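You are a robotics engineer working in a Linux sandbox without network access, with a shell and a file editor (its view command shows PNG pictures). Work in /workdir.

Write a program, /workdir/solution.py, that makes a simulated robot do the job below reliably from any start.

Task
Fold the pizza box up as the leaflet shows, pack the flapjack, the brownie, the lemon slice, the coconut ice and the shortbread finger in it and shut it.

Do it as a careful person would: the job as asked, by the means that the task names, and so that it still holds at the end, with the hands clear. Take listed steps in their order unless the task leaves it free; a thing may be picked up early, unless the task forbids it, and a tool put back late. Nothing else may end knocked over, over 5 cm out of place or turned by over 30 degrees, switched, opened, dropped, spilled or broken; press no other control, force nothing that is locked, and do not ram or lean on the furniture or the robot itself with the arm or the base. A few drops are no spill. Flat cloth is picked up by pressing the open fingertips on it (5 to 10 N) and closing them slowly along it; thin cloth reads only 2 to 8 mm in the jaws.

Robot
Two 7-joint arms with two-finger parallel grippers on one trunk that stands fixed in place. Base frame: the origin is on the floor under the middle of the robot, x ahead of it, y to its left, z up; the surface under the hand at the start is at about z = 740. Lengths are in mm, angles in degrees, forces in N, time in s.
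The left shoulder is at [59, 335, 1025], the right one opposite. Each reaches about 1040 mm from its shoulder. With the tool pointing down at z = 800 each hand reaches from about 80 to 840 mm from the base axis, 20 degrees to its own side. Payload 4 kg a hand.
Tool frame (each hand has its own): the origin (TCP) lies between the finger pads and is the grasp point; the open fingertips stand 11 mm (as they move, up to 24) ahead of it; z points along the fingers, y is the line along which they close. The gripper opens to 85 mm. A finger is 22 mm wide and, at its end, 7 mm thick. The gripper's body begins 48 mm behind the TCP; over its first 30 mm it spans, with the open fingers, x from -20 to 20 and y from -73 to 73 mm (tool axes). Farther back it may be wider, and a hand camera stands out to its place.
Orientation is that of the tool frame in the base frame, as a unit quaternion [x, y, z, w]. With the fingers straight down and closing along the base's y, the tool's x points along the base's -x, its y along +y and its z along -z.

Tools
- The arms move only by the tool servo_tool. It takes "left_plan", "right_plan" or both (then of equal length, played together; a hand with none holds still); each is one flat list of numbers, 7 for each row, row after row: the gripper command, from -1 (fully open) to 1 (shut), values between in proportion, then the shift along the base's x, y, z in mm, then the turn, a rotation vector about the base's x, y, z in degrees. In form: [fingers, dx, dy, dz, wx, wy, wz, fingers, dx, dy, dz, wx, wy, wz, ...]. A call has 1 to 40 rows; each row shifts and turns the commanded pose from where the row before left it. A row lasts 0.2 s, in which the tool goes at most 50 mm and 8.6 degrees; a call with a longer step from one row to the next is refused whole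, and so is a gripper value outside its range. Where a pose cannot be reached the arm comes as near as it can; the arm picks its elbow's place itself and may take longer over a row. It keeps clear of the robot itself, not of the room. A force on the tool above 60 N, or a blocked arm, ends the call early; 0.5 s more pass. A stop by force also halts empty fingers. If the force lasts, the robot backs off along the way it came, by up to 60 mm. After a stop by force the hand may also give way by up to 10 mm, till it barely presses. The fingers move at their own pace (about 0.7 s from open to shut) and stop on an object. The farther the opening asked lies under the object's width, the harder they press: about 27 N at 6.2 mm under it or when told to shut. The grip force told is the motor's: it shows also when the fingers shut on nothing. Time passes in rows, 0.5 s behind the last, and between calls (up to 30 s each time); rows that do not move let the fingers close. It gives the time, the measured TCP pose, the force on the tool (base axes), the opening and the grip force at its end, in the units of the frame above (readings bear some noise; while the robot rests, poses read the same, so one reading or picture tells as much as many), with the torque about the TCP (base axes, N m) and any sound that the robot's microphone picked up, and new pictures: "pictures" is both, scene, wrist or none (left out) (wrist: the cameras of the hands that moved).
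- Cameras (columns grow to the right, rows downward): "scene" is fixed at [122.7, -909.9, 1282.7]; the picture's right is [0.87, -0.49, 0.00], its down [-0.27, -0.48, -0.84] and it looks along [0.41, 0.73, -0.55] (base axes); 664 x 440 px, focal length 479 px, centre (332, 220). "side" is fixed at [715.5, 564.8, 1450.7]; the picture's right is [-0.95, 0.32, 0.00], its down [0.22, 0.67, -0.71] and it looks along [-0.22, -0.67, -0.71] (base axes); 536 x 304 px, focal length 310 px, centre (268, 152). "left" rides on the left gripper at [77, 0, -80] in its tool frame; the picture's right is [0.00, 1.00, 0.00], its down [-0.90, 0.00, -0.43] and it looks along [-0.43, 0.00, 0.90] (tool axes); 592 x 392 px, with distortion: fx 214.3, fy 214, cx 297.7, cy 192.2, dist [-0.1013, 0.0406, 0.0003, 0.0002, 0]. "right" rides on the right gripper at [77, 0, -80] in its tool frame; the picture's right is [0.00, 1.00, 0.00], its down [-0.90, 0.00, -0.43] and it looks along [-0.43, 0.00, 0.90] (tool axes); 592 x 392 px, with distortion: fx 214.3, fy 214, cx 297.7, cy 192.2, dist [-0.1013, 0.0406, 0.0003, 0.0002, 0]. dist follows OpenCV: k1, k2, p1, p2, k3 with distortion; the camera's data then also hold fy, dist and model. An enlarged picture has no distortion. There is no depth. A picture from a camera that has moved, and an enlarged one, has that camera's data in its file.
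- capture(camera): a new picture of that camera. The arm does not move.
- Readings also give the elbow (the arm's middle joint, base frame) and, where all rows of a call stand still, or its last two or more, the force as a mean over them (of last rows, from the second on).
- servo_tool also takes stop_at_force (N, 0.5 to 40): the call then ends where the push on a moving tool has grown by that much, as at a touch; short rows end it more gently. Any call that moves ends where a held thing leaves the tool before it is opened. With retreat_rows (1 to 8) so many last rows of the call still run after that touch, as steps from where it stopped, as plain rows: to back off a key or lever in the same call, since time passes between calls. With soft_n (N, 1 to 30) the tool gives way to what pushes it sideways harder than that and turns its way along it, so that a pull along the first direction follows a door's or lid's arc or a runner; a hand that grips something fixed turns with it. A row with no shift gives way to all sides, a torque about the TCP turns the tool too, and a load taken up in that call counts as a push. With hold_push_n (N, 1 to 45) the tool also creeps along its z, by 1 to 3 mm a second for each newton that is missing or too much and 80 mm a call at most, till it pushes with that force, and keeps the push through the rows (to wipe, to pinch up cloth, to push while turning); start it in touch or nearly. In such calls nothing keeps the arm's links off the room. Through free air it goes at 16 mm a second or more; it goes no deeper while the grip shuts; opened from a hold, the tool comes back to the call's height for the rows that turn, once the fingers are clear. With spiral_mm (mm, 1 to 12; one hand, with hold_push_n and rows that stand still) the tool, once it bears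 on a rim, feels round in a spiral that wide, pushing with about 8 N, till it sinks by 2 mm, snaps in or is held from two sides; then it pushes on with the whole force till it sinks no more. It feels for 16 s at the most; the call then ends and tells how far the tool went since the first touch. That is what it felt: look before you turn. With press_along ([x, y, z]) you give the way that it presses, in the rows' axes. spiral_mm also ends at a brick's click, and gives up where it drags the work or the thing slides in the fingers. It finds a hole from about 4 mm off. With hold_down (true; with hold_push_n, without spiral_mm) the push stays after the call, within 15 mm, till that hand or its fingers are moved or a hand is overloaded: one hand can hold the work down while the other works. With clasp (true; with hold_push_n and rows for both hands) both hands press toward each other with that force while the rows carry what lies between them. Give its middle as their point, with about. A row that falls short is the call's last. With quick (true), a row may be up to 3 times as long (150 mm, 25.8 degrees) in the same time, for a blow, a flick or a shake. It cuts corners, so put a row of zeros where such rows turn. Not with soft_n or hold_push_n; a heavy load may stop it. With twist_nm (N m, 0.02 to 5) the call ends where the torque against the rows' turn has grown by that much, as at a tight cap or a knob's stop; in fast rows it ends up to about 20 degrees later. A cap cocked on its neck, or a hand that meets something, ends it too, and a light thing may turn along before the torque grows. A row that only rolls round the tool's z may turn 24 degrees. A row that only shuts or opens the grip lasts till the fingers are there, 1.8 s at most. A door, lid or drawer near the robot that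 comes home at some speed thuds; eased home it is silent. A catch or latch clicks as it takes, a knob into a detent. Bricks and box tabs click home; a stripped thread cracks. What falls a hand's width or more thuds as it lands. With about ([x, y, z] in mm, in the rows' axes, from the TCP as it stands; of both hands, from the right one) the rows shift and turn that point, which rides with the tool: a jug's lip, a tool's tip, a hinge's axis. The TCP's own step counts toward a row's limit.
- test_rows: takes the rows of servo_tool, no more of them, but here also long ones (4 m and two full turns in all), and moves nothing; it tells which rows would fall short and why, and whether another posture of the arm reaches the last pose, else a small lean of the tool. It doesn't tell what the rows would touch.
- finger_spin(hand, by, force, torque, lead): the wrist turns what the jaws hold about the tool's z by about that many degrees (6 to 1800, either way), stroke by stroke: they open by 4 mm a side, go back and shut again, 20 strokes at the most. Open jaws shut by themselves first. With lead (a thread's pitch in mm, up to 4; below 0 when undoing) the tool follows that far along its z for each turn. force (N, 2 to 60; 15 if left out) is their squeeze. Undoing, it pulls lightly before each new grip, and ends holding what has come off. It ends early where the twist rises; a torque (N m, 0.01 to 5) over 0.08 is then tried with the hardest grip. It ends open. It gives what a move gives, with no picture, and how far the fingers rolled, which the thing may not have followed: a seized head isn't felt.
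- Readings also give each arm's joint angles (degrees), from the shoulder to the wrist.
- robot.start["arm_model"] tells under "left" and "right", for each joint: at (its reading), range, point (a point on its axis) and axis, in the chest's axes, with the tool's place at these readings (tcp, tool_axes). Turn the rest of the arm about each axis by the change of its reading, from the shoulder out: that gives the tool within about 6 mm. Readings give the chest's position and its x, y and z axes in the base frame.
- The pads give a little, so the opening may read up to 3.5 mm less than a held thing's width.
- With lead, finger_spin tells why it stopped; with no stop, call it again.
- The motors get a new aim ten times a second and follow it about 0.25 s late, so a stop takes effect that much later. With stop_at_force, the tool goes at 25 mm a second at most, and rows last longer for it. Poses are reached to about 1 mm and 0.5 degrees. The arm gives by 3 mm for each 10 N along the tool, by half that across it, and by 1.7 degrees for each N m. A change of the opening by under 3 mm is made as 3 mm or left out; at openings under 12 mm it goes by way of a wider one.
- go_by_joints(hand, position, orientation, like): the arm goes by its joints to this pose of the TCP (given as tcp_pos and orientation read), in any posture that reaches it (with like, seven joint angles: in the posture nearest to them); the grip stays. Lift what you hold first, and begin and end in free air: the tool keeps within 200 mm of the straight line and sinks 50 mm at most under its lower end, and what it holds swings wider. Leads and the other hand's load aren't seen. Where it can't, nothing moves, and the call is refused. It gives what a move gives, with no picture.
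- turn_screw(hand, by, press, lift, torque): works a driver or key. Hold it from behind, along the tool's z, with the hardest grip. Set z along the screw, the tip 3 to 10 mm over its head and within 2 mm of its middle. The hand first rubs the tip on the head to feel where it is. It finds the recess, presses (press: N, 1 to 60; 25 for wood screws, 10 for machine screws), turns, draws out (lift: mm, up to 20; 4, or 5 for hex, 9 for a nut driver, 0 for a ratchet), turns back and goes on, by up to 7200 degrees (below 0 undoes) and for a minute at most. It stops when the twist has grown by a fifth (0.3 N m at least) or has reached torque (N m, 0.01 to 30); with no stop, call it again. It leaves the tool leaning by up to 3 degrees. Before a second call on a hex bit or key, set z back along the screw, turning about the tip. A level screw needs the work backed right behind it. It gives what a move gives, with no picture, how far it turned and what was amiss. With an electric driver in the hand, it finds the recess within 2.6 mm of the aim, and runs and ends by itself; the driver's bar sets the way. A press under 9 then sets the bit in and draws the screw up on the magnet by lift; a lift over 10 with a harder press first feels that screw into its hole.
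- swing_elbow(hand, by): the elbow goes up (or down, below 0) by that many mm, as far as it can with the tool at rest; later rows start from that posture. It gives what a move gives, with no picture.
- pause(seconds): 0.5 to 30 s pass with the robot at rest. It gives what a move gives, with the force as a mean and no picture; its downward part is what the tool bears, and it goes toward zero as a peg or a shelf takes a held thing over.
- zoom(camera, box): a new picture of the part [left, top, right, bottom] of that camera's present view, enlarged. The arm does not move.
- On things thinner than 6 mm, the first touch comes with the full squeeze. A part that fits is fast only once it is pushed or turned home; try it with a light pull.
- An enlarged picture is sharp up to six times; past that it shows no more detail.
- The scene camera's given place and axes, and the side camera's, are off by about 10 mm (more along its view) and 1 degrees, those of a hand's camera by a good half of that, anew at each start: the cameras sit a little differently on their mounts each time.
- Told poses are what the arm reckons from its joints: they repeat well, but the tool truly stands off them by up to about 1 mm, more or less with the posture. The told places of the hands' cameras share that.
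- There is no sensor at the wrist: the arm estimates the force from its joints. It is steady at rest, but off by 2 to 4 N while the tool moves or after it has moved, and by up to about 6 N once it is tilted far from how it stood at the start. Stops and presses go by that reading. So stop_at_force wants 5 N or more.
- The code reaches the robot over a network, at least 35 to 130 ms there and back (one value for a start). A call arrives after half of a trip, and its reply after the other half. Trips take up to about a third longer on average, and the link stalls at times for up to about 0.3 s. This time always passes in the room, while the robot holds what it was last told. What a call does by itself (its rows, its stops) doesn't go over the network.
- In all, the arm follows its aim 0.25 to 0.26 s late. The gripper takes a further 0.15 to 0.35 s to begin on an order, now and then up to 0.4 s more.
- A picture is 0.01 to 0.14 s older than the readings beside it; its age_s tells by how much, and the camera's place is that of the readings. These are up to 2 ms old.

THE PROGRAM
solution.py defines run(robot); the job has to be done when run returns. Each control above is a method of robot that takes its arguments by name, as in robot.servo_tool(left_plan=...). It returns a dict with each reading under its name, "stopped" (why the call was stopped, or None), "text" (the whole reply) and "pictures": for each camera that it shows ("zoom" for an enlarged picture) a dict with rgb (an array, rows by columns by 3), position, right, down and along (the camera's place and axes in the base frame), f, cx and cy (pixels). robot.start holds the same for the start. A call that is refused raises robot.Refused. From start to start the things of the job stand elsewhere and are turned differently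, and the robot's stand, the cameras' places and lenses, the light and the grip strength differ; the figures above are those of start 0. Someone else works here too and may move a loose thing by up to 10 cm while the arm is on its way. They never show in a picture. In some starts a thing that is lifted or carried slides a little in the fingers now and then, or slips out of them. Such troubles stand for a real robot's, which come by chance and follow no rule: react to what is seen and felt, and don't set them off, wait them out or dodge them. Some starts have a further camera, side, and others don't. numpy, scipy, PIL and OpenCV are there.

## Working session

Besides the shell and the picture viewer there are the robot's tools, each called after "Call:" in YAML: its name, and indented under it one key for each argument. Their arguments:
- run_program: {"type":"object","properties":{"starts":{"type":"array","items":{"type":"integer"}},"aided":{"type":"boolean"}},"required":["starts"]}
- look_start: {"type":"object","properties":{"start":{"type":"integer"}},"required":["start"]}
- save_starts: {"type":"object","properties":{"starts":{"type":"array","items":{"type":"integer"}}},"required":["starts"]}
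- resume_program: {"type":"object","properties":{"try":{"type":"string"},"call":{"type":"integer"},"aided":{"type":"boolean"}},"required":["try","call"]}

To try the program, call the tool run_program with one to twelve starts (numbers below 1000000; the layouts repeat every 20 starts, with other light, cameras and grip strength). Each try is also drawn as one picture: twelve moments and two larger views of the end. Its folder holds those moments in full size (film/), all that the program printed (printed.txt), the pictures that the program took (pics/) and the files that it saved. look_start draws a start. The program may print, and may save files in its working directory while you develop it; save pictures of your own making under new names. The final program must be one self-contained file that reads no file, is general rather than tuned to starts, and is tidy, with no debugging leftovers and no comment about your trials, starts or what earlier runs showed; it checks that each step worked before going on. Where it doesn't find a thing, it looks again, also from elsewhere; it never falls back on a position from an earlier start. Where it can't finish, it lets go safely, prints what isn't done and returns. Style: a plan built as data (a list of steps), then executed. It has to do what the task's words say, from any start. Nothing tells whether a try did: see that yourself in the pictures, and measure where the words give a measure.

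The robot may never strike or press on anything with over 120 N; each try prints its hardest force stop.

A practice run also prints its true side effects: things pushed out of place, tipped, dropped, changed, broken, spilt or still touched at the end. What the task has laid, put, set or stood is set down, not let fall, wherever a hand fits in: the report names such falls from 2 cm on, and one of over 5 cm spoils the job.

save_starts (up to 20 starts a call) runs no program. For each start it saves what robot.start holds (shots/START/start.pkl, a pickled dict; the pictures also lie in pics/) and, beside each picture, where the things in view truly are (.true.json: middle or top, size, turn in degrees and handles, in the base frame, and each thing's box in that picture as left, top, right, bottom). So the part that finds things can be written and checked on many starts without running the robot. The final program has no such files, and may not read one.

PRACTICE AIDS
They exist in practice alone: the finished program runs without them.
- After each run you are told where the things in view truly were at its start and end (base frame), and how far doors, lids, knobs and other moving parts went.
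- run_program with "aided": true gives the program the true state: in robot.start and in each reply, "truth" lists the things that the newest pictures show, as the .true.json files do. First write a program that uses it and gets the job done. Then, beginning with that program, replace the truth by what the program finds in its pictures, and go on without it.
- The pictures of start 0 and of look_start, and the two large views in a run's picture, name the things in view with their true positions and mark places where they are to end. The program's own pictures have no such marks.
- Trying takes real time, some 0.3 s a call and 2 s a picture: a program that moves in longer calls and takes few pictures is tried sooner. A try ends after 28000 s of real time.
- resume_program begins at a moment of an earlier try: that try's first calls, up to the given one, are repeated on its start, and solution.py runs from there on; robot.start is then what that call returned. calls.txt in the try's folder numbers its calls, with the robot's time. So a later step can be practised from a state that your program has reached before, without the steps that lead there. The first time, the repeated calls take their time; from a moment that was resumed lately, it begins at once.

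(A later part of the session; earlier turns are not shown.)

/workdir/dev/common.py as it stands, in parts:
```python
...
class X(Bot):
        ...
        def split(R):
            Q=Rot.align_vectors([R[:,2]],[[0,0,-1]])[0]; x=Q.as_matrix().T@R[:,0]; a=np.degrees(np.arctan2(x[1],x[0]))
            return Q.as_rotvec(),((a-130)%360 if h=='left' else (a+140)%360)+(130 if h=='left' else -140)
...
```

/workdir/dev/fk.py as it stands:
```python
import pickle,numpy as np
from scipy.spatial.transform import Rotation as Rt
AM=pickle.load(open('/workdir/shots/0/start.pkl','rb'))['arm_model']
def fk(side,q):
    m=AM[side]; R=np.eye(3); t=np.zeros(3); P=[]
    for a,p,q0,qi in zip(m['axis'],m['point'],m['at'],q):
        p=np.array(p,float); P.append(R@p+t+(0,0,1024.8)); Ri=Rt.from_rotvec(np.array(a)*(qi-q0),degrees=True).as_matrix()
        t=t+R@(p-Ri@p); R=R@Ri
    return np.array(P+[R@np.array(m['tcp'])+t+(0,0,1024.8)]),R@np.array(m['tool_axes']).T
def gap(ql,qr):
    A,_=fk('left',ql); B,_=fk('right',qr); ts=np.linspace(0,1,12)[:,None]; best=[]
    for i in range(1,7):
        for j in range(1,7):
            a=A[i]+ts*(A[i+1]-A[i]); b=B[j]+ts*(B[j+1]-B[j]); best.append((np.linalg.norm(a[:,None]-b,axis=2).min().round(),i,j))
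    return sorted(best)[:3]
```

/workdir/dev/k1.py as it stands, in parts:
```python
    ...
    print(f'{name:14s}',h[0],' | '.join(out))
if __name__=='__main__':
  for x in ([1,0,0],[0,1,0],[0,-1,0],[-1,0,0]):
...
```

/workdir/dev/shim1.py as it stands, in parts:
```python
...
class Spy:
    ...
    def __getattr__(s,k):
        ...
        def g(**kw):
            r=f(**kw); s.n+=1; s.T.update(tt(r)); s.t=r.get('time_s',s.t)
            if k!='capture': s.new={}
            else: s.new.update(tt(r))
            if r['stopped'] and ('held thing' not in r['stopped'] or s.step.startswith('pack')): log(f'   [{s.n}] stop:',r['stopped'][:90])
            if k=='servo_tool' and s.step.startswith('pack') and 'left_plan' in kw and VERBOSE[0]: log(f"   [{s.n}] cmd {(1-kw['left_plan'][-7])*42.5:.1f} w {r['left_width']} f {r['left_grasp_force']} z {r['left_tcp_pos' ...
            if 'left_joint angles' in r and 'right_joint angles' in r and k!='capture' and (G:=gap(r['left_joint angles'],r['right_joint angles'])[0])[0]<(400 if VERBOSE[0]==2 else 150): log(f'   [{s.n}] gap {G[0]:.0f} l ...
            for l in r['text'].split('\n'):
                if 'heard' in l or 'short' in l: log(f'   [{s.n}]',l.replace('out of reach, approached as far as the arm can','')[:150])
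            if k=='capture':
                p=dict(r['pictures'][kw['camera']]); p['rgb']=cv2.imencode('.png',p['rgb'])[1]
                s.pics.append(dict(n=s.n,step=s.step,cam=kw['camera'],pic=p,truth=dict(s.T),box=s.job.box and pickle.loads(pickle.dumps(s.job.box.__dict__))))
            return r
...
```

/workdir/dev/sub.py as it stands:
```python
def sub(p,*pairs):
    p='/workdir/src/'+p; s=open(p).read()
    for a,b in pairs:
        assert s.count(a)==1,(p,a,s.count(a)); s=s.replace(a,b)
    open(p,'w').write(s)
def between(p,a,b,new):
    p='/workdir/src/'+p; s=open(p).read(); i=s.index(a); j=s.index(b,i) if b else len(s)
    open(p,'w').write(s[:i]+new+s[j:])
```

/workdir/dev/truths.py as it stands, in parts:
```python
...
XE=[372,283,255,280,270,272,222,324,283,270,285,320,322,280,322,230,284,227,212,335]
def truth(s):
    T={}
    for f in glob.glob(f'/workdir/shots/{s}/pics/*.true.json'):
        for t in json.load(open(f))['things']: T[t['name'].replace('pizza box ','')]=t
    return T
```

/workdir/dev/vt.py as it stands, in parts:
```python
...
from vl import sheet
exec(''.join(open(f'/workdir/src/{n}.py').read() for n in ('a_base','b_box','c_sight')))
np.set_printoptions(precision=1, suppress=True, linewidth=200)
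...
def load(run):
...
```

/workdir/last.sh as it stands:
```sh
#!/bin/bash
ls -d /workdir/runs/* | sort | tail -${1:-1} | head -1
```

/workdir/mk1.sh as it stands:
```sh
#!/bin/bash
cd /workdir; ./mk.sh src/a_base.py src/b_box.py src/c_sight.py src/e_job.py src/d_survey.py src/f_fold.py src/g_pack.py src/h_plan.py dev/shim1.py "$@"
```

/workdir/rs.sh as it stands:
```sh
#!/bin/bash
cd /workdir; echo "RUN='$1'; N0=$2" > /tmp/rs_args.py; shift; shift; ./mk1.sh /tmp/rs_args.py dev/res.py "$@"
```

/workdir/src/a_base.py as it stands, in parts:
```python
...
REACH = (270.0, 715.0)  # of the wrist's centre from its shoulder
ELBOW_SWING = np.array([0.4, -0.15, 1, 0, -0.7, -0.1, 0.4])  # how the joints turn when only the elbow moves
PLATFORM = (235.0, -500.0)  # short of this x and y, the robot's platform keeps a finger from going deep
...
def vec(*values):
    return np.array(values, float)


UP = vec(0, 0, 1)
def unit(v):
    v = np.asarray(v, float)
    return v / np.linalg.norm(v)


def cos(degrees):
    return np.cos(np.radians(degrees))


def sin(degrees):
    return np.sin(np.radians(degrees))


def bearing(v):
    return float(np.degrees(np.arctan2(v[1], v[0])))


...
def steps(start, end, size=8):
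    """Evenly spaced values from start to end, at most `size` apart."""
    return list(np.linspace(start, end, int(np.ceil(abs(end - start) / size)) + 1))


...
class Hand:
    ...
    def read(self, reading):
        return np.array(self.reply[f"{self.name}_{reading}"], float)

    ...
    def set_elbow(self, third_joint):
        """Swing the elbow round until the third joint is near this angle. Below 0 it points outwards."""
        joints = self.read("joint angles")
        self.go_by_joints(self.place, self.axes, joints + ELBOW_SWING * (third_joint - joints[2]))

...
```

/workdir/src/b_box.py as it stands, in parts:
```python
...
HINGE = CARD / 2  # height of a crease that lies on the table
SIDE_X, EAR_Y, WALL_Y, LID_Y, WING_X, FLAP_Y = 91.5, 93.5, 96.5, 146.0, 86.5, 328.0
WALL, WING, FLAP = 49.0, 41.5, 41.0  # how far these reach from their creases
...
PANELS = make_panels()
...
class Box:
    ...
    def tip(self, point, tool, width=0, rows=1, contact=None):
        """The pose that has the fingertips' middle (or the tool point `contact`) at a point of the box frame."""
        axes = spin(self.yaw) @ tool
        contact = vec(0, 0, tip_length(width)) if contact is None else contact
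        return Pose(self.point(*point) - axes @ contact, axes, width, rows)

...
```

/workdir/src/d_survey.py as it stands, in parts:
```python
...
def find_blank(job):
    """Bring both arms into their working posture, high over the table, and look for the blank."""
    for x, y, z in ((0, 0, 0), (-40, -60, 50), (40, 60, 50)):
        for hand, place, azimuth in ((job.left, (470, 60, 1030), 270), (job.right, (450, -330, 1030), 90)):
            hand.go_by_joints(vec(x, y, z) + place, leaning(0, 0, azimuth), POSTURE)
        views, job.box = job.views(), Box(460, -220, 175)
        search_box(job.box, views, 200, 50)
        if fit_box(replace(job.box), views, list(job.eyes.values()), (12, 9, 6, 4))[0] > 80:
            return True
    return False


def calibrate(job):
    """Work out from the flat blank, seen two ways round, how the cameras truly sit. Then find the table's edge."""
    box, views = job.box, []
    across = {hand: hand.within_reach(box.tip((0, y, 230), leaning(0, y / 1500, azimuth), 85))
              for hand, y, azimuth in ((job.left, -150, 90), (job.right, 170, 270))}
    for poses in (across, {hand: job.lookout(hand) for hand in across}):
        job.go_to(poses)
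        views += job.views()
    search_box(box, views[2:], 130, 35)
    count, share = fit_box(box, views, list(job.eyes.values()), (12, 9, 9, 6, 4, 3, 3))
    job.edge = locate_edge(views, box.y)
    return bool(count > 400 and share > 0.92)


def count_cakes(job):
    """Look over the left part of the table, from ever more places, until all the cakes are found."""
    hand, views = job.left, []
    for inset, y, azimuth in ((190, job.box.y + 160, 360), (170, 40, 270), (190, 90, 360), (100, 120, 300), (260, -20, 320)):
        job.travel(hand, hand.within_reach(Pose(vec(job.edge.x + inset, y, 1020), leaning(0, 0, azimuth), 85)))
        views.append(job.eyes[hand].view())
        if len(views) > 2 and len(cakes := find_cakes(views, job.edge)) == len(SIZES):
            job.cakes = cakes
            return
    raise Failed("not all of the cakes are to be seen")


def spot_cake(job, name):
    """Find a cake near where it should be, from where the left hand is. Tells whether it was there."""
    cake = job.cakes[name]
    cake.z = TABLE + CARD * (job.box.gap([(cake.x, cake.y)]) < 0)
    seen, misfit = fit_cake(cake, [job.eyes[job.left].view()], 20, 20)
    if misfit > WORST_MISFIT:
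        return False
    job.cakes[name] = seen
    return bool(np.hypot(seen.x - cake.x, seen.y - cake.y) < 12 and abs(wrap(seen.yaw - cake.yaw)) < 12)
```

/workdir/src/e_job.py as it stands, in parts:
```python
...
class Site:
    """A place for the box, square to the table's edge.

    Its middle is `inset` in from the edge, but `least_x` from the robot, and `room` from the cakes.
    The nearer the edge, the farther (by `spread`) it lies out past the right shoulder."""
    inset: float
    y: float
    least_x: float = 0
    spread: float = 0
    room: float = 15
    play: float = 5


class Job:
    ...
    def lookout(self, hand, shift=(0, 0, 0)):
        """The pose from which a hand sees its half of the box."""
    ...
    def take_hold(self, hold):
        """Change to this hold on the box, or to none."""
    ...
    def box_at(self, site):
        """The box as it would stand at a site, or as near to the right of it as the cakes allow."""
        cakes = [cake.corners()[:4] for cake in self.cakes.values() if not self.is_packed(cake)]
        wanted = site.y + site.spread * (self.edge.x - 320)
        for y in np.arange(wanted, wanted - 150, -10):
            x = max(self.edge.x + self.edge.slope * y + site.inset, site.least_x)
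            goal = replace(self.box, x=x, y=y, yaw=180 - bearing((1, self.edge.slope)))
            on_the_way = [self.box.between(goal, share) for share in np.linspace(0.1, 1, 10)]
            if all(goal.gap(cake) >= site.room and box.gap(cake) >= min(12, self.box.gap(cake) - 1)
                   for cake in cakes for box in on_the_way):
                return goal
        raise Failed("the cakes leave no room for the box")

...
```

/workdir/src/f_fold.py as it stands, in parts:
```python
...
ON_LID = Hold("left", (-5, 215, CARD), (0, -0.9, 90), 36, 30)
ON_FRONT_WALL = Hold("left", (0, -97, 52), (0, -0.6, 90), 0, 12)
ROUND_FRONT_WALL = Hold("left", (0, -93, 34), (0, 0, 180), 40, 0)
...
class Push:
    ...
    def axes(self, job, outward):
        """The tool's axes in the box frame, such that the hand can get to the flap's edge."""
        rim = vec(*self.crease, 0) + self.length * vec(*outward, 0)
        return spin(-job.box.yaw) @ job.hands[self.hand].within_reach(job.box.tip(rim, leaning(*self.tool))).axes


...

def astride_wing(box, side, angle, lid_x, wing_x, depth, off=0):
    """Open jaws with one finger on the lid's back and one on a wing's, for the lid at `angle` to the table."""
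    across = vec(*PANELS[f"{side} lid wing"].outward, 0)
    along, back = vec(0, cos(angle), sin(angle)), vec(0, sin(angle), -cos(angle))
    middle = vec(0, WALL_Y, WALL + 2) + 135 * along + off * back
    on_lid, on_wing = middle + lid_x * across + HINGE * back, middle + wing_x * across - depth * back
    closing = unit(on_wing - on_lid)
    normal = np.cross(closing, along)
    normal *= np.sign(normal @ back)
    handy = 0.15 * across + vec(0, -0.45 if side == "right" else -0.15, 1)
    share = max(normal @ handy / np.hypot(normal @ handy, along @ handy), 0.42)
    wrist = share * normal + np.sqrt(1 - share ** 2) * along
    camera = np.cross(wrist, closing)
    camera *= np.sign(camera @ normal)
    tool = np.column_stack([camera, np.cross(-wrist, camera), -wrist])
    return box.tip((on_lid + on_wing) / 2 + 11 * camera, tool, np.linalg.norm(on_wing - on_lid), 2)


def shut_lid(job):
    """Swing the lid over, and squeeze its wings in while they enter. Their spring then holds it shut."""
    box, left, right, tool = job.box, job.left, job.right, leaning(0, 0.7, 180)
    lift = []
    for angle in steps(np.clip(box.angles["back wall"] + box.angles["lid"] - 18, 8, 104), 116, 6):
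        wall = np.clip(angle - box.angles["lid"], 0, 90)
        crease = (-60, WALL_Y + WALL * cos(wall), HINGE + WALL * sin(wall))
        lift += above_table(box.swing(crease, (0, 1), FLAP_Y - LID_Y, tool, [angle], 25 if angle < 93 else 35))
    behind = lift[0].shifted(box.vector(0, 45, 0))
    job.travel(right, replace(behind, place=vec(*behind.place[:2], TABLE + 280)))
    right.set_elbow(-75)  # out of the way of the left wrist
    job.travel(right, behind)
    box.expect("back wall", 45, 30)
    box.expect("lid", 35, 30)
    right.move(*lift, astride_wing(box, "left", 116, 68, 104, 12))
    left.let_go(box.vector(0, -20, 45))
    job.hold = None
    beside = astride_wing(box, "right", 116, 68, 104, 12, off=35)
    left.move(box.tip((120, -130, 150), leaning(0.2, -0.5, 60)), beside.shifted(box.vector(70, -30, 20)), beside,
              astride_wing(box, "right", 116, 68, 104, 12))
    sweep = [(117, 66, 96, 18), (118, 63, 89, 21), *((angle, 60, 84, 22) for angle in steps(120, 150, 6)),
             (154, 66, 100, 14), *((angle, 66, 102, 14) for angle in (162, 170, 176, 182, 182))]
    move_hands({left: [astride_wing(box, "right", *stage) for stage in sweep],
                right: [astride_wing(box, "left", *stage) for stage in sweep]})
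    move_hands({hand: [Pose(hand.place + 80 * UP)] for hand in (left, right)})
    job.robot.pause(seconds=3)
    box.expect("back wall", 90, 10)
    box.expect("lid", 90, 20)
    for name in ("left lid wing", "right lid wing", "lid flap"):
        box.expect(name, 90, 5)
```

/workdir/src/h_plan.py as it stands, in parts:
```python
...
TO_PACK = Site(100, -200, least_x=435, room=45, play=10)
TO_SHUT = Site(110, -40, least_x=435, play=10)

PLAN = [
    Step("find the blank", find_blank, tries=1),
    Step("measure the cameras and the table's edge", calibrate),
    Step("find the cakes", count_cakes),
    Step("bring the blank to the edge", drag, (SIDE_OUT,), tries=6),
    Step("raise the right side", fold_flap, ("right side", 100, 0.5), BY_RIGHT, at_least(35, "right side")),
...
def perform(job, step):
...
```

Call:
resume_program:
  try: "049_start0"
  call: 452
  aided: true

```text
start 0: the program ran to its end; ended at 868 s after 19 calls; force stops 0; side effects: wj flapjack broken; wj box lid is still touched; picture: runs/052_start0/film.png
truly, at the start (base frame, mm): pizza box middle [543.0, -259.0, 741.0], turned 143.0 degrees; flapjack middle [649.0, 249.0, 749.0], turned 63.0 degrees; pizza box inside top [542.0, -260.0, 743.0], turned 143.0 degrees; brownie middle [488.0, 184.0, 750.0], turned 104.0 degrees; lemon slice middle [507.0, 18.0, 750.0], turned -170.0 degrees; coconut ice middle [630.0, 157.0, 750.0], turned -179.0 degrees; shortbread finger middle [676.0, 99.0, 748.0], turned 16.0 degrees; pizza box right side middle [450.0, -190.0, 741.0], turned to 0.0 degrees (shut 90.0, open 0.0); pizza box back wall middle [471.0, -356.0, 741.0], turned to -0.0 degrees (shut 90.0, open 0.0); pizza box right back ear middle [379.0, -287.0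, 741.0], turned to 0.0 degrees (shut 90.0, open 0.0); pizza box front wall middle [615.0, -162.0, 741.0], turned to -0.0 degrees (shut 90.0, open 0.0); pizza box right front ear middle [523.0, -92.0, 741.0], turned to -0.0 degrees (shut 90.0, open 0.0); pizza box left side middle [636.0, -328.0, 741.0], turned to -0.0 degrees (shut 90.0, open 0.0); pizza box wall top middle [632.0, -140.0, 741.0], turned to -0.0 degrees (shut 90.0, open 0.0); pizza box left back ear middle [564.0, -424.0, 741.0], turned to 0.0 degrees (shut 90.0, open 0.0); pizza box inner wall middle [648.0, -118.0, 741.0], turned to 0.0 degrees (shut 90.0, open 0.0)
truly, at the end (base frame, mm): pizza box middle [465.0, -14.0, 741.0], turned 178.0 degrees; flapjack middle [500.0, -59.0, 752.0], turned 86.0 degrees; pizza box inside top [465.0, -16.0, 743.0], turned 178.0 degrees; brownie middle [421.0, -68.0, 753.0], turned 86.0 degrees; lemon slice middle [504.0, 17.0, 753.0], turned 88.0 degrees; coconut ice middle [430.0, 40.0, 753.0], turned 177.0 degrees; shortbread finger middle [426.0, -11.0, 751.0], turned -2.0 degrees; pizza box left lid wing middle [560.0, -70.0, 873.0], turned to 56.8 degrees (shut 90.0, open 0.0); pizza box lid flap middle [464.0, -34.0, 950.0], turned to 102.6 degrees (shut 90.0, open 0.0); pizza box lid middle [462.0, -82.0, 875.0], turned to 24.5 degrees (shut 90.0, open 0.0); pizza box left side middle [557.0, -18.0, 766.0], turned to 89.0 degrees (shut 90.0, open 0.0); pizza box right lid wing middle [364.0, -63.0, 873.0], turned to 51.8 degrees (shut 90.0, open 0.0); pizza box left back ear middle [526.0, -107.0, 766.0], turned to 95.6 degrees (shut 90.0, open 0.0); pizza box back wall middle [461.0, -112.0, 766.0], turned to 85.9 degrees (shut 90.0, open 0.0);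 pizza box wall top middle [469.0, 79.0, 790.0], turned to 80.9 degrees (shut 90.0, open 0.0); pizza box inner wall middle [469.0, 76.0, 767.0], turned to 98.2 degrees (shut 90.0, open 0.0)
truly, parts that move: pizza box right side turns from 90 (shut) to 0 (open) degrees: 0 at the start, 0 to 88.8 on the way, 88.8 at the end; pizza box back wall turns from 90 (shut) to 0 (open) degrees: -0 at the start, -0 to 90.7 on the way, 85.9 at the end; pizza box right back ear turns from 90 (shut) to 0 (open) degrees: 0 at the start, 0 to 97.2 on the way, 97.2 at the end; pizza box front wall turns from 90 (shut) to 0 (open) degrees: -0 at the start, -0 to 89.6 on the way, 89.5 at the end; pizza box right front ear turns from 90 (shut) to 0 (open) degrees: -0 at the start, -0 to -0 on the way, -0 at the end; pizza box left side turns from 90 (shut) to 0 (open) degrees: -0 at the start, -0 to 89 on the way, 89 at the end; pizza box wall top turns from 90 (shut) to 0 (open) degrees: -0 at the start, -0 to 80.9 on the way, 80.9 at the end; pizza box left back ear turns from 90 (shut) to 0 (open) degrees: 0 at the start, 0 to 95.6 on the way, 95.6 at the end
The right hand could not withdraw: the right hand fell short of its goal.
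The right hand could not withdraw: the right hand fell short of its goal.
Could not shut the lid the right hand fell short of its goal
The right hand could not withdraw: the right hand fell short of its goal.
The right hand could not withdraw: the right hand fell short of its goal.
```

```bash
cd /workdir; cat $(./last.sh)/log.txt | cut -c1-200 | head -40
```

```text
shut the lid @452
   [453] gap 292 links (6, 6) j3 -10.3 -30.3
   [454] gap 300 links (6, 6) j3 -9.3 -30.3
   [457] gap 336 links (6, 6) j3 -14.6 -30.3
   [458] gap 341 links (6, 6) j3 -15.7 -30.3
   [462] gap 215 links (6, 6) j3 -15.9 -21.1
   [463] gap 213 links (6, 6) j3 -13.5 -21.1
   [464] gap 162 links (4, 3) j3 15.6 -21.1
   [465] gap 177 links (6, 6) j3 2.5 -0.9
   [465] right hand : row 9 (row 9: joint 6 at its end (1 is at the shoulder); short by 7.0 mm and 2.0 degrees)
   WITHDRAW the left hand fell short of its goal
   [466] gap 133 links (6, 3) j3 2.1 -1.0
   [467] gap 133 links (6, 3) j3 2.2 -0.9
   [467] right hand : row 1 (row 1: the arm would meet the other arm; short by 36.0 mm and 0.0 degrees)
   [468] gap 133 links (6, 3) j3 2.2 -0.9
   [468] right hand : row 1 (row 1: the arm would meet the other arm; short by 38.0 mm and 0.0 degrees)
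   [469] gap 133 links (6, 3) j3 2.2 -0.9
   [469] right hand : row 1 (row 1: the arm would meet the other arm; short by 33.0 mm and 0.0 degrees)
   WITHDRAW the right hand fell short of its goal
   [470] gap 133 links (6, 3) j3 2.2 -0.9
   [470] right hand : row 1 (row 1: the arm would meet the other arm; short by 38.0 mm and 0.0 degrees)
   [471] gap 133 links (6, 3) j3 2.2 -0.9
   [471] right hand : row 1 (row 1: the arm would meet the other arm; short by 38.0 mm and 0.0 degrees)
end 471 868.5 real 66
```

```bash
cd /workdir; cat dev/dry.py | head -70; cat dev/truths.py; python3 - <<'E'
import pickle
S=pickle.load(open('/workdir/shots/0/start.pkl','rb')); 
import pprint; pprint.pprint(S['arm_model']['left'],width=200,compact=True)
import numpy as np
print([np.round(pickle.load(open(f'/workdir/shots/{i}/start.pkl','rb'))['chest position']).tolist() for i in range(0,20,3)])
E
```

```text
import sys,os,pickle,numpy as np
os.makedirs('/tmp/dry',exist_ok=True); os.chdir('/tmp/dry')
exec(open('/workdir/dev/truths.py').read())
G={}; exec(open('/workdir/solution.py').read(),G)
from scipy.spatial.transform import Rotation as Rot
class Fake:
    class Refused(Exception): pass
    def __init__(s,n):
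        s.start=pickle.load(open(f'/workdir/shots/{n}/start.pkl','rb')); s.start['truth']=list(truth(n).values()); s.st={k:v for k,v in s.start.items() if k!='truth'}; s.st['pictures']={'left':0,'right':0}; s.st['text']='click'; s.st['left_grasp_force']=3
    def servo_tool(s,**kw):
        for h in('left','right'):
            if h+'_plan' in kw:
                p=np.array(s.st[h+'_tcp_pos'],float);R=Rot.from_quat(s.st[h+'_orientation'])
                for r in np.reshape(kw[h+'_plan'],(-1,7)):
                    assert np.linalg.norm(r[1:4])<=50 and np.linalg.norm(r[4:])<=8.6
                    p+=r[1:4];R=Rot.from_rotvec(r[4:],degrees=True)*R
                s.st[h+'_tcp_pos']=p;s.st[h+'_orientation']=R.as_quat()
        s.st['time_s']+=0.5+0.2*len(kw[[k for k in kw if 'plan' in k][0]])/7
        return dict(s.st)
    def go_by_joints(s,hand,position,orientation,like): s.st[hand+'_tcp_pos']=position;s.st[hand+'_orientation']=orientation; return dict(s.st)
    def capture(s,**kw): return dict(s.st)
    def pause(s,seconds): s.st['time_s']+=seconds; return dict(s.st)
G['locate_box']=lambda b,v:True
G['Job'].find_cake=lambda j,n:j.cakes[n]
for n in map(int,sys.argv[1:]):
    open('log.txt','w'); G['run'](Fake(n)); last=''
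    print('==',n,XE[n])
    for l in open('log.txt'):
        if l[0]!=' ': last=l.strip(); R={}
        if 'reach' in l: print('  ',last[:28],l.split(']')[1].strip())
    print(last)
import json,glob,numpy as np
XE=[372,283,255,280,270,272,222,324,283,270,285,320,322,280,322,230,284,227,212,335]
def truth(s):
    T={}
    for f in glob.glob(f'/workdir/shots/{s}/pics/*.true.json'):
        for t in json.load(open(f))['things']: T[t['name'].replace('pizza box ','')]=t
    return T
{'at': [-9.54, 26.31, -36.81, 86.09, 16.11, 73.0, 150.83],
 'axis': [[0.0, 0.0, -1.0], [-0.1658, 0.9862, 0.0], [0.4371, 0.0735, 0.8964], [0.3969, 0.8786, -0.2656], [0.835, -0.4658, -0.2929], [0.4871, 0.8734, -0.0003], [-0.0006, 0.0, -1.0]],
 'point': [[60.0, 330.0, -128.4], [59.1, 335.3, 0.0], [150.0, 357.0, 188.6], [239.4, 366.9, 378.9], [411.0, 264.2, 319.5], [499.3, 214.7, 288.5], [499.1, 214.6, 121.0]],
 'range': [[-175.0, 175.0], [-126.0, 126.0], [-175.0, 175.0], [2.0, 145.0], [-175.0, 175.0], [-117.0, 117.0], [-175.0, 175.0]],
 'slides': [False, False, False, False, False, False, False],
 'tcp': [499.0, 214.6, -21.0],
 'tool_axes': [[-1.0, -0.0004, 0.0006], [-0.0004, 1.0, 0.0], [-0.0006, 0.0, -1.0]]}
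[[-0.0, -0.0, 1025.0], [-0.0, -0.0, 1025.0], [-0.0, -0.0, 1025.0], [-0.0, 0.0, 1025.0], [0.0, 0.0, 1025.0], [0.0, 0.0, 1025.0], [-0.0, 0.0, 1025.0]]
```

```bash
cd /workdir; cat > dev/kin.py <<'E'
"""offline kinematic dry run: python3 dev/kin.py [-v] starts"""
import sys,os,pickle,numpy as np
exec(open('/workdir/dev/truths.py').read()); exec(open('/workdir/dev/fk.py').read())
from scipy.spatial.transform import Rotation as Rot
LIM=np.array(AM['left']['range'])
def rod(a,d):
    a=np.asarray(a); t=np.radians(d); K=np.array([[0,-a[2],a[1]],[a[2],0,-a[0]],[-a[1],a[0],0]]); return np.eye(3)+np.sin(t)*K+(1-np.cos(t))*K@K
def fkj(side,q):
    m=AM[side]; R=np.eye(3); t=np.zeros(3); P=[];A=[]
    for a,p,q0,qi in zip(m['axis'],m['point'],m['at'],q):
        p=np.array(p,float); a=np.array(a)/np.linalg.norm(a); P.append(R@p+t); A.append(R@a); Ri=rod(a,qi-q0); t=t+R@(p-Ri@p); R=R@Ri
    tcp=R@np.array(m['tcp'])+t; A=np.array(A); J=np.vstack([np.cross(A,tcp-np.array(P)).T/300,A.T])
    return np.array(P+[tcp])+(0,0,1024.8),R@np.array(m['tool_axes']).T,J
def ik(side,q,p,R,like=None,n=6):
    q=np.array(q,float)
    for i in range(n):
        P,Rn,J=fkj(side,q); e=np.r_[(p-P[-1])/300,Rot.from_matrix(R@Rn.T).as_rotvec()]
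        if np.linalg.norm(e)<2e-3 and like is None: break
        Ji=J.T@np.linalg.inv(J@J.T+1e-4*np.eye(6)); d=np.degrees(Ji@e)
        if like is not None and i<n-5: d+=0.5*(np.eye(7)-Ji@J)@(like-q)
        q=np.clip(q+d*min(1,15/np.abs(d).max()),LIM[:,0],LIM[:,1])
    P,Rn,J=fkj(side,q); return q,P,np.linalg.norm(p-P[-1])
TS=np.linspace(0,1,7)[:,None]
def pts(P): return np.vstack([P[i]+TS*(P[j]-P[i]) for i,j in((1,3),(3,5),(5,6))]+[P[6]+TS*0.5*(P[7]-P[6])])
class Fake:
    class Refused(Exception): pass
    def __init__(s,n):
        s.start=pickle.load(open(f'/workdir/shots/{n}/start.pkl','rb')); s.st={k:v for k,v in s.start.items() if k!='truth'}; s.st['pictures']={'left':0,'right':0}; s.st['text']='click, click'; s.st['left_grasp_force']=2
        s.q={h:np.array(s.st[h+'_joint angles'],float) for h in('left','right')}; s.P={h:fkj(h,s.q[h])[0] for h in s.q}; s.rec=[]; s.step=''
    def note(s,h,p,R,like=None):
        s.q[h],s.P[h],e=ik(h,s.q[h] if like is None else like,p,R,like,6 if like is None else 60); s.st[h+'_joint angles']=s.q[h]; s.st[h+'_tcp_pos']=p; s.st[h+'_orientation']=Rot.from_matrix(R).as_quat(); return e
    def servo_tool(s,**kw):
        plans={h:np.reshape(kw[h+'_plan'],(-1,7)) for h in s.q if h+'_plan' in kw}; n=len(next(iter(plans.values())))
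        for i in range(n):
            es={}
            for h,rows in plans.items():
                r=rows[i]; assert np.linalg.norm(r[1:4])<=50 and np.linalg.norm(r[4:])<=8.6
                if np.abs(r[1:]).max()>0: es[h]=s.note(h,np.array(s.st[h+'_tcp_pos'],float)+r[1:4],(Rot.from_rotvec(r[4:],degrees=True)*Rot.from_quat(s.st[h+'_orientation'])).as_matrix())
            if es: s.rec.append((s.step,np.linalg.norm(pts(s.P['left'])[:,None]-pts(s.P['right']),axis=2).min(),dict(es),{h:s.q[h].copy() for h in es}))
        s.st['time_s']+=0.5+0.2*n; return dict(s.st)
    def go_by_joints(s,hand,position,orientation,like): s.note(hand,np.array(position),Rot.from_quat(orientation).as_matrix(),np.array(like)); return dict(s.st)
    def capture(s,**kw): return dict(s.st)
    def pause(s,seconds): s.st['time_s']+=seconds; return dict(s.st)
def program(patch=''):
    G={'__name__':'sol'}; sys.modules['sol']=type(sys)('sol')
    exec(''.join(open(f'/workdir/src/{n}.py').read() for n in ('a_base','b_box','c_sight','e_job','d_survey','f_fold','g_pack','h_plan'))+patch,G); return G
def stub(G,n):
    T=truth(n); t=T['pizza box']
    G['locate_box']=lambda b,v:True; G['Eye'].view=lambda e:None; G['spot_cake']=lambda j,n:True
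    def search(b,*a): b.x,b.y,b.yaw=*t['centre'][:2],t['yaw']%360
    G['search_box']=search; G['fit_box']=lambda *a:(999,1); G['locate_edge']=lambda v,y:G['Edge'](XE[n],0)
    G['find_cakes']=lambda v,e:{k:G['Cake'](k,z,*T[k]['centre'][:2],740,T[k]['yaw']) for k,z in G['SIZES'].items()}
def report(F,verbose=False):
    by={}
    for r in F.rec: by.setdefault(r[0],[]).append(r)
    for step,R in by.items():
        g=min(r[1] for r in R); out=[f'gap {g:.0f}'] if g<160 or verbose else []
        for h in F.q:
            Q=np.array([r[3][h] for r in R if h in r[3]])
            if not len(Q): continue
            e=max(r[2][h] for r in R if h in r[2]); m=np.minimum(Q-LIM[:,0],LIM[:,1]-Q).min(0)
            if e>3: out.append(f'{h} short {e:.0f}')
            out+=[f'{h[0]}j{j+1} {m[j]:.0f}' for j in range(7) if m[j]<(20 if verbose else 8)]
            if verbose: out.append(f'{h[0]}j3 {Q[0,2]:.0f}>{Q[-1,2]:.0f}')
        if out: print('  ',step[:30],'|',', '.join(out))
def dry(n,verbose=False,patch=''):
    G=program(patch); stub(G,n); F=Fake(n); job=G['Job'](F)
    for step in G['PLAN']:
        F.step=step.name
        try: G['perform'](job,G['replace'](step,angles={k:(-99,999) for k in step.angles}))
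        except G['Failed'] as t: print('  FAILED',step.name,t); break
    print('==',n,XE[n],f"t={F.st['time_s']:.0f}"); report(F,verbose)
if __name__=='__main__':
    for n in sys.argv[1:]:
        if n!='-v': dry(int(n),'-v' in sys.argv)
E
time python3 dev/kin.py -v 0
```

```text
== 0 372 t=589
   measure the cameras and the ta | gap 339, lj3 -45>-40, rj3 -45>-23
   find the cakes | gap 337, lj3 -39>-30
   bring the blank to the edge | gap 297, lj3 -31>-33, rj3 -22>-29
   raise the right side | gap 199, lj3 -34>-32, rj3 -30>-41
   break the far creases | gap 210, lj3 -34>-33, rj3 -43>-29
   set the right side upright | gap 180, lj3 -34>-32, rj3 -31>-42
   raise the left side | gap 197, lj3 -34>-43, right short 11, rj4 10, rj6 0, rj3 -44>-30
   set the left side upright | gap 168, right short 12, rj4 9, rj6 0, rj3 -31>-30
   fold the back ears in | gap 173, rj4 17, rj3 -31>-31
   fold the front ears in | gap 166, lj3 -44>-31, rj3 -33>-43
   bring the front panels over th | gap 274, lj3 -29>-33, rj3 -45>-34
   raise the front wall | gap 203, lj3 -35>-27, rj3 -36>-40
   roll the inner wall down and l | gap 158, lj3 -31>3
   bring the lid's wing over the  | gap 274, rj3 -44>-34
   press the back ears home | gap 169, lj3 1>-16, rj4 13, rj3 -35>-37
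   raise the back wall | gap 252, rj3 -36>-37
   fold the left wing | gap 147, lj3 -17>-27, right short 19, rj6 0, rj3 -35>-33
   fold the right wing | gap 199, rj3 -35>-31
   raise the lid's flap | gap 243, rj3 -30>-31
   fold the lid's flap over | gap 207, rj3 -30>-31
   slide the box back onto the ta | gap 237, lj3 -27>0, rj3 -32>-36
   pack the flapjack | gap 227, lj3 -2>-14
   pack the brownie | gap 210, lj3 -15>-12
   pack the lemon slice | gap 224, lj3 -9>-8
   pack the coconut ice | gap 281, lj3 -9>-8
   pack the shortbread finger | gap 208, lj3 -5>29
   bring the box between the hand | gap 199, lj3 30>23, rj3 -37>-39
   shut the lid | gap 94, lj4 9, lj3 21>23, right short 260, rj4 0, rj6 0, rj3 -39>-49
real	0m3.547s
user	0m3.500s
sys	0m0.121s
```

```bash
cd /workdir; cat > /tmp/k2.py <<'E'
exec(open('/workdir/dev/kin.py').read().split("if __name__")[0])
import itertools
def closing(X,Y,yaw,rj3=-30,lj3=-10,patch='',elbow=None,verbose=False):
    G=program(patch); stub(G,0); F=Fake(0); job=G['Job'](F); job.edge=G['Edge'](300,0); b=job.box=G['Box'](X,Y,yaw)
    for k in b.angles: b.angles[k]=90
    b.angles.update({'base':0,'back wall':24,'lid':0,'left lid wing':55,'right lid wing':55,'lid flap':103})
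    for h,j3 in((job.left,lj3),(job.right,rj3)):
        p=job.lookout(h); like=np.array([0,30,j3,80,0,70,0.])
        for _ in range(3):
            h.go_by_joints(p.place,p.axes,like); like=F.q[h.name]+G['ELBOW_SWING']*(j3-F.q[h.name][2])*1.0
        h.width=85
    if elbow is None: G['Hand'].set_elbow=lambda h,a:None
    else:
        se=G['Hand'].set_elbow; G['Hand'].set_elbow=lambda h,a:se(h,elbow)
    st=F.servo_tool; cnt=[0]
    def servo(**kw):
        cnt[0]+=1; F.step=f'{cnt[0]}'+''.join(k[0] for k in kw if 'plan' in k); return st(**kw)
    F.servo_tool=servo
    job.take_hold(G['ON_FRONT_WALL']); G['shut_lid'](job)
    if verbose: report(F,True)
    g=min(r[1] for r in F.rec); out={}
    for h in F.q:
        Q=np.array([r[3][h] for r in F.rec if h in r[3]]); m=np.minimum(Q-LIM[:,0],LIM[:,1]-Q).min(0); out[h]=(max(r[2][h] for r in F.rec if h in r[2]),m)
    return f"gap {g:.0f} "+' '.join(f"{h[0]}: e{e:.0f} j4 {m[3]:.0f} j6 {m[5]:.0f} j7 {m[6]:.0f}" for h,(e,m) in out.items())
if __name__=='__main__':
    print(closing(482,-38,181,verbose=True))
    print(closing(482,-38,181,rj3=50,lj3=-40,verbose=True))
    print(closing(482,-38,181,elbow=-75,verbose=True))
E
python3 /tmp/k2.py | cut -c1-120
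```

```text
   1l | gap 346, lj3 -12>-39
   2l | gap 353, lj3 -39>-39
   3l | gap 360, lj3 -38>-37
   5r | gap 426, rj3 -30>-29
   6r | gap 563, rj3 -28>-25
   7r | gap 244, rj3 -26>6
   8l | gap 242, lj3 -37>-39
   9l | gap 89, lj4 12, lj3 -41>-21
   10lr | gap 132, lj4 8, lj3 -22>3, right short 281, rj4 0, rj6 0, rj3 5>24
   11lr | gap 218, lj4 11, lj3 1>-3, right short 131, rj4 0, rj6 0, rj3 26>28
gap 89 l: e1 j4 8 j6 55 j7 75 r: e281 j4 0 j6 0 j7 44
   1l | gap 346, lj3 -42>-67
   2l | gap 353, lj3 -64>-64
   3l | gap 360, lj3 -62>-55
   5r | gap 426, rj6 12, rj3 49>43
   6r | gap 563, rj6 16, rj3 43>37
   7r | gap 244, rj3 37>61
   8l | gap 242, lj3 -57>-62
   9l | gap 17, lj4 12, lj3 -63>-46
   10lr | gap 25, lj4 8, lj3 -46>23, right short 503, rj2 19, rj4 0, rj6 0, rj7 0, rj3 59>125
   11lr | gap 309, lj4 11, lj3 19>9, right short 176, rj4 0, rj6 2, rj3 125>125
gap 17 l: e1 j4 8 j6 49 j7 120 r: e503 j4 0 j6 0 j7 0
   1l | gap 346, lj3 -12>-39
   2l | gap 353, lj3 -39>-39
   3l | gap 360, lj3 -38>-37
   5r | gap 426, rj3 -30>-29
   6r | gap 563, rj3 -71>-60
   7r | gap 244, rj3 -60>-25
   8l | gap 242, lj3 -37>-39
   9l | gap 141, lj4 12, lj3 -41>-21
   10lr | gap 96, lj4 8, lj3 -22>3, right short 269, rj4 0, rj6 0, rj3 -26>-13
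   11lr | gap 172, lj4 11, lj3 1>-3, right short 130, rj4 0, rj6 0, rj3 -13>-12
gap 96 l: e1 j4 8 j6 55 j7 75 r: e269 j4 0 j6 0 j7 56
```

```bash
cd /workdir; cat > /tmp/k3.py <<'E'
exec(open('/tmp/k2.py').read().split("if __name__")[0].replace("np.clip(q+d*min(1,15/np.abs(d).max()),LIM[:,0],LIM[:,1])","q+d"))
src=open('/workdir/dev/kin.py').read()
def ik(side,q,p,R,like=None,n=6):
    q=np.array(q,float)
    for i in range(n):
        P,Rn,J=fkj(side,q); e=np.r_[(p-P[-1])/300,Rot.from_matrix(R@Rn.T).as_rotvec()]
        if np.linalg.norm(e)<2e-3 and like is None: break
        Ji=J.T@np.linalg.inv(J@J.T+2e-3*np.eye(6)); d=np.degrees(Ji@e)
        if like is not None and i<n-5: d+=0.5*(np.eye(7)-Ji@J)@(like-q)
        q=q+d*min(1,10/np.abs(d).max()); q[3]=max(q[3],2)
    P,Rn,J=fkj(side,q); return q,P,np.linalg.norm(p-P[-1])
if __name__=='__main__':
  for yaw,Y in ((180,-200),(180,-120),(180,-40),(165,-100),(165,-20),(150,-20),(150,60),(140,80)):
    for X in (435,475):
        for el in (None,-75):
            print(yaw,X,Y,el,closing(X,Y,yaw,elbow=el))
E
python3 /tmp/k3.py
```

```text
Traceback (most recent call last):
  File "/tmp/k3.py", line 1, in <module>
    exec(open('/tmp/k2.py').read().split("if __name__")[0].replace("np.clip(q+d*min(1,15/np.abs(d).max()),LIM[:,0],LIM[:,1])","q+d"))
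    ~~~~^^^^^^^^^^^^^^^^^^^^^^^^^^^^^^^^^^^^^^^^^^^^^^^^^^^^^^^^^^^^^^^^^^^^^^^^^^^^^^^^^^^^^^^^^^^^^^^^^^^^^^^^^^^^^^^^^^^^^^^^^^^^^
  File "<string>", line 1
    exec(open('/workdir/dev/kin.py').read().split("
                                                  ^
SyntaxError: unterminated string literal (detected at line 1)
```

```bash
cd /workdir; python3 - <<'E'
s=open('dev/kin.py').read()
s=s.replace("1e-4*np.eye(6)","1e-3*np.eye(6)").replace("q=np.clip(q+d*min(1,15/np.abs(d).max()),LIM[:,0],LIM[:,1])","q=q+d*min(1,10/np.abs(d).max()); q[3]=max(q[3],2)")
open('dev/kin.py','w').write(s)
k=open('/tmp/k2.py').read().split('\n',1)[1].split("if __name__")[0]
open('dev/kclose.py','w').write("import sys; sys.path.insert(0,'/workdir/dev')\nfrom kin import *\n"+k)
E
cat > /tmp/k3.py <<'E'
import sys; sys.path.insert(0,'/workdir/dev')
from kclose import *
for yaw,Y in ((180,-200),(180,-120),(165,-100),(165,-20),(150,-20),(150,60),(140,80)):
    for X in (435,475):
        for el in (None,-75):
            print(yaw,X,Y,el,closing(X,Y,yaw,elbow=el))
E
python3 /tmp/k3.py
```

```text
180 435 -200 None gap 72 l: e1 j4 22 j6 39 j7 120 r: e1 j4 44 j6 9 j7 69
180 435 -200 -75 gap 119 l: e1 j4 22 j6 39 j7 120 r: e1 j4 43 j6 6 j7 54
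180 475 -200 None gap 61 l: e1 j4 26 j6 36 j7 118 r: e1 j4 25 j6 -1 j7 70
180 475 -200 -75 gap 116 l: e1 j4 26 j6 36 j7 118 r: e1 j4 24 j6 -4 j7 56
180 435 -120 None gap 99 l: e1 j4 13 j6 50 j7 98 r: e1 j4 27 j6 -1 j7 63
180 435 -120 -75 gap 145 l: e1 j4 13 j6 50 j7 98 r: e1 j4 27 j6 -2 j7 51
180 475 -120 None gap 48 l: e1 j4 17 j6 48 j7 99 r: e376 j4 0 j6 -125 j7 -79
180 475 -120 -75 gap 85 l: e1 j4 17 j6 48 j7 99 r: e208 j4 0 j6 -352 j7 66
165 435 -100 None gap 143 l: e1 j4 12 j6 52 j7 67 r: e1 j4 27 j6 -1 j7 54
165 435 -100 -75 gap 183 l: e1 j4 12 j6 52 j7 67 r: e1 j4 26 j6 -1 j7 44
165 475 -100 None gap 108 l: e1 j4 18 j6 48 j7 68 r: e192 j4 0 j6 -240 j7 -55
165 475 -100 -75 gap 141 l: e1 j4 18 j6 48 j7 68 r: e222 j4 0 j6 -350 j7 40
165 435 -20 None gap 143 l: e1 j4 4 j6 51 j7 45 r: e223 j4 0 j6 -347 j7 -30
165 435 -20 -75 gap 161 l: e1 j4 4 j6 51 j7 45 r: e193 j4 0 j6 -350 j7 52
165 475 -20 None gap 138 l: e1 j4 10 j6 48 j7 51 r: e288 j4 0 j6 -129 j7 2
165 475 -20 -75 gap 150 l: e1 j4 10 j6 48 j7 51 r: e285 j4 0 j6 -364 j7 42
150 435 -20 None gap 174 l: e0 j4 11 j6 43 j7 37 r: e1 j4 -2 j6 -4 j7 43
150 435 -20 -75 gap 207 l: e0 j4 11 j6 43 j7 37 r: e0 j4 -0 j6 -2 j7 36
150 475 -20 None gap 11 l: e0 j4 18 j6 39 j7 39 r: e296 j4 0 j6 -346 j7 -126
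150 475 -20 -75 gap 153 l: e0 j4 18 j6 39 j7 39 r: e211 j4 0 j6 -347 j7 -50
150 435 60 None gap 178 l: e1 j4 8 j6 42 j7 24 r: e224 j4 -10 j6 -37 j7 -152
150 435 60 -75 gap 151 l: e1 j4 8 j6 42 j7 24 r: e243 j4 -9 j6 -209 j7 -16
150 475 60 None gap 17 l: e0 j4 16 j6 38 j7 28 r: e566 j4 -4 j6 -48 j7 -341
150 475 60 -75 gap 60 l: e0 j4 16 j6 38 j7 28 r: e272 j4 -2 j6 -368 j7 -84
140 435 80 None gap 207 l: e0 j4 16 j6 36 j7 18 r: e16 j4 -38 j6 -8 j7 96
140 435 80 -75 gap 207 l: e0 j4 16 j6 36 j7 18 r: e15 j4 -38 j6 -9 j7 96
140 475 80 None gap 171 l: e0 j4 24 j6 32 j7 21 r: e89 j4 -28 j6 -12 j7 8
140 475 80 -75 gap 207 l: e0 j4 24 j6 32 j7 21 r: e271 j4 -27 j6 -41 j7 -176
```

```bash
cd /workdir
python3 - <<'E'
import sys; sys.path.insert(0,'dev')
from sub import *
between('f_fold.py','def astride_wing(','def shut_lid','''def astride_wing(box, side, angle, lid_x, wing_x, depth, off=0):
    """Open jaws with one finger on the lid's back and one on a wing's, for the lid at `angle` to the table.

    The hand stays nearly upright, so the finger on the wing is farther up the lid than the other."""
    across = vec(*PANELS[f"{side} lid wing"].outward, 0)
    along, back = vec(0, cos(angle), sin(angle)), vec(0, sin(angle), -cos(angle))
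    wrist = unit(UP + WRISTS[side][0] * across + vec(0, WRISTS[side][1], 0))
    on_lid = vec(0, WALL_Y, WALL + 2) + 122 * along + lid_x * across + (HINGE + off) * back
    span, corners = (wing_x - lid_x) * across - (depth + HINGE) * back, (0, 0)
    for _ in range(4):
        jaws = span + corners[0] - corners[1]
        jaws -= along * (jaws @ wrist) * (along @ wrist) / ((along @ wrist) ** 2 + 0.02)
        jaws -= wrist * (jaws @ wrist)
        camera = unit(np.cross(wrist, jaws))
        camera *= np.sign(camera @ (across + back))
        corners = [-11 * camera * np.clip(5 * camera @ face, -1, 1) for face in (back, across)]
    tool = np.column_stack([camera, np.cross(-wrist, camera), -wrist])
    return box.tip(on_lid - corners[0] + jaws / 2, tool, np.linalg.norm(jaws), 2)


''')
sub('f_fold.py',('''steps(120, 150, 6)),
             (154, 66, 100, 14), *((angle, 66, 102, 14) for angle in (162, 170, 176, 182, 182))]''','''steps(120, 144, 6)),
             (148, 66, 100, 14), *((angle, 66, 102, 8) for angle in (155, 162, 170, 176, 182, 182))]'''),
('def astride_wing(','WRISTS = {"left": (0.2, 0.1), "right": (0.2, -0.15)}\n\n\ndef astride_wing('))
E
cat > /tmp/k3.py <<'E'
import sys; sys.path.insert(0,'/workdir/dev')
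from kclose import *
G=program(); b=G['Box'](0,0,0); np.set_printoptions(precision=2,suppress=True)
for st in [(116,68,104,12),(118,63,89,21),(120,60,84,22),(132,60,84,22),(144,60,84,22),(148,66,100,14),(155,66,102,8),(170,66,102,8),(182,66,102,8)]:
    p=G['astride_wing'](b,'right',*st); tip=p.place+G['tip_length'](p.width)*p.axes[:,2]-(0,0,740); print(st,round(p.width),p.axes[:,0],(tip-p.width/2*p.axes[:,1]).round(),(tip+p.width/2*p.axes[:,1]).round())
for yaw,Y in ((180,-200),(180,-120),(170,-160),(165,-100),(160,-140),(150,-80)):
    for X in (435,475):
        for el in (None,-75):
            print(yaw,X,Y,el,closing(X,Y,yaw,elbow=el))
E
python3 /tmp/k3.py
```

```text
(116, 68, 104, 12) 39 [0.3  0.95 0.08] [ 71.  55. 162.] [107.  44. 153.]
(118, 63, 89, 21) 34 [ 0.63  0.78 -0.01] [ 70.  49. 159.] [ 96.  28. 151.]
(120, 60, 84, 22) 34 [ 0.68  0.74 -0.03] [ 67.  45. 157.] [ 91.  23. 149.]
(132, 60, 84, 22) 35 [ 0.7   0.71 -0.03] [ 68.  24. 142.] [ 92.  -0. 134.]
(144, 60, 84, 22) 37 [ 0.74  0.67 -0.05] [ 68.   6. 123.] [ 92. -21. 115.]
(148, 66, 100, 14) 38 [0.4  0.91 0.06] [ 70.   4. 118.] [104. -11. 109.]
(155, 66, 102, 8) 37 [0.21 0.97 0.1 ] [ 68.  -3. 105.] [104. -10.  97.]
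(170, 66, 102, 8) 38 [0.2  0.97 0.11] [ 68. -13.  75.] [104. -19.  67.]
(182, 66, 102, 8) 40 [0.02 0.99 0.14] [ 66. -20.  49.] [105. -19.  41.]
180 435 -200 None gap 106 l: e1 j4 22 j6 53 j7 119 r: e1 j4 45 j6 15 j7 77
180 435 -200 -75 gap 158 l: e1 j4 22 j6 53 j7 119 r: e1 j4 46 j6 15 j7 56
180 475 -200 None gap 103 l: e1 j4 26 j6 51 j7 116 r: e1 j4 42 j6 11 j7 77
180 475 -200 -75 gap 163 l: e1 j4 26 j6 51 j7 116 r: e1 j4 42 j6 11 j7 56
180 435 -120 None gap 144 l: e0 j4 13 j6 60 j7 98 r: e1 j4 43 j6 25 j7 71
180 435 -120 -75 gap 195 l: e0 j4 13 j6 60 j7 98 r: e1 j4 44 j6 25 j7 53
180 475 -120 None gap 137 l: e1 j4 18 j6 57 j7 99 r: e1 j4 51 j6 22 j7 70
180 475 -120 -75 gap 197 l: e1 j4 18 j6 57 j7 99 r: e1 j4 51 j6 22 j7 53
170 435 -160 None gap 159 l: e1 j4 20 j6 54 j7 90 r: e1 j4 36 j6 28 j7 69
170 435 -160 -75 gap 197 l: e1 j4 20 j6 54 j7 90 r: e1 j4 37 j6 28 j7 51
170 475 -160 None gap 155 l: e1 j4 26 j6 50 j7 89 r: e1 j4 44 j6 28 j7 68
170 475 -160 -75 gap 197 l: e1 j4 26 j6 50 j7 89 r: e1 j4 44 j6 28 j7 51
165 435 -100 None gap 197 l: e1 j4 19 j6 52 j7 67 r: e1 j4 30 j6 35 j7 63
165 435 -100 -75 gap 197 l: e1 j4 19 j6 52 j7 67 r: e1 j4 31 j6 35 j7 47
165 475 -100 None gap 193 l: e1 j4 25 j6 48 j7 68 r: e1 j4 36 j6 36 j7 62
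165 475 -100 -75 gap 197 l: e1 j4 25 j6 48 j7 68 r: e1 j4 37 j6 36 j7 47
160 435 -140 None gap 197 l: e0 j4 25 j6 48 j7 69 r: e0 j4 28 j6 34 j7 63
160 435 -140 -75 gap 197 l: e0 j4 25 j6 48 j7 69 r: e1 j4 29 j6 34 j7 47
160 475 -140 None gap 196 l: e0 j4 31 j6 44 j7 69 r: e1 j4 34 j6 35 j7 62
160 475 -140 -75 gap 197 l: e0 j4 31 j6 44 j7 69 r: e1 j4 34 j6 35 j7 47
150 435 -80 None gap 197 l: e0 j4 27 j6 43 j7 47 r: e0 j4 6 j6 38 j7 57
150 435 -80 -75 gap 197 l: e0 j4 27 j6 43 j7 47 r: e0 j4 8 j6 38 j7 37
150 475 -80 None gap 197 l: e0 j4 32 j6 38 j7 48 r: e0 j4 11 j6 41 j7 55
150 475 -80 -75 gap 197 l: e0 j4 32 j6 38 j7 48 r: e0 j4 12 j6 41 j7 40
```

```bash
cd /workdir; python3 - <<'E'
import sys; sys.path.insert(0,'dev')
from sub import *
sub('e_job.py',('    play: float = 5\n','    play: float = 5\n    yaw: float = 180\n'),('yaw=180 - bearing((1, self.edge.slope))','yaw=site.yaw - bearing((1, self.edge.slope))'),('"""A place for the box, square to the table\'s edge.','"""A place for the box. At a `yaw` of 180 its right side lies along the table\'s edge.'))
sub('h_plan.py',('TO_SHUT = Site(110, -40, least_x=435, play=10)','TO_SHUT = Site(120, -120, least_x=455, play=14, yaw=165)'))
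sub('f_fold.py',('set_elbow(-75)','set_elbow(-55)'),('WRISTS = {"left": (0.2, 0.1), "right": (0.2, -0.15)}\n\n\n',''),
('''    wrist = unit(UP + WRISTS[side][0] * across + vec(0, WRISTS[side][1], 0))
''','''    wrist = unit(0.2 * across + vec(0, 0.1 if side == "left" else -0.15, 1))
'''))
E
cat > /tmp/k3.py <<'E'
import sys; sys.path.insert(0,'/workdir/dev')
from kclose import *
for yaw,Y in ((171,-160),(171,-80),(159,-80),(159,-160)):
    for X in (440,505): print(yaw,X,Y,closing(X,Y,yaw,elbow=-55,lj3=10,rj3=10))
E
python3 /tmp/k3.py; cat > /tmp/ex.py <<'E'
VERBOSE[0]=0
def experiment(job):
    for step in PLAN[-2:]: perform(job,step)
E
./rs.sh 043_start0 440 /tmp/ex.py
```

```text
171 440 -160 gap 188 l: e1 j4 20 j6 52 j7 67 r: e1 j4 38 j6 20 j7 57
171 505 -160 gap 186 l: e1 j4 29 j6 46 j7 66 r: e1 j4 49 j6 18 j7 58
171 440 -80 gap 197 l: e0 j4 14 j6 53 j7 42 r: e1 j4 35 j6 26 j7 53
171 505 -80 gap 197 l: e0 j4 24 j6 47 j7 48 r: e1 j4 46 j6 26 j7 53
159 440 -80 gap 197 l: e1 j4 22 j6 46 j7 31 r: e0 j4 21 j6 31 j7 47
159 505 -80 gap 197 l: e0 j4 32 j6 39 j7 36 r: e1 j4 30 j6 33 j7 48
159 440 -160 gap 197 l: e0 j4 28 j6 45 j7 48 r: e1 j4 29 j6 25 j7 52
159 505 -160 gap 197 l: e0 j4 38 j6 37 j7 48 r: e0 j4 38 j6 27 j7 52
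```

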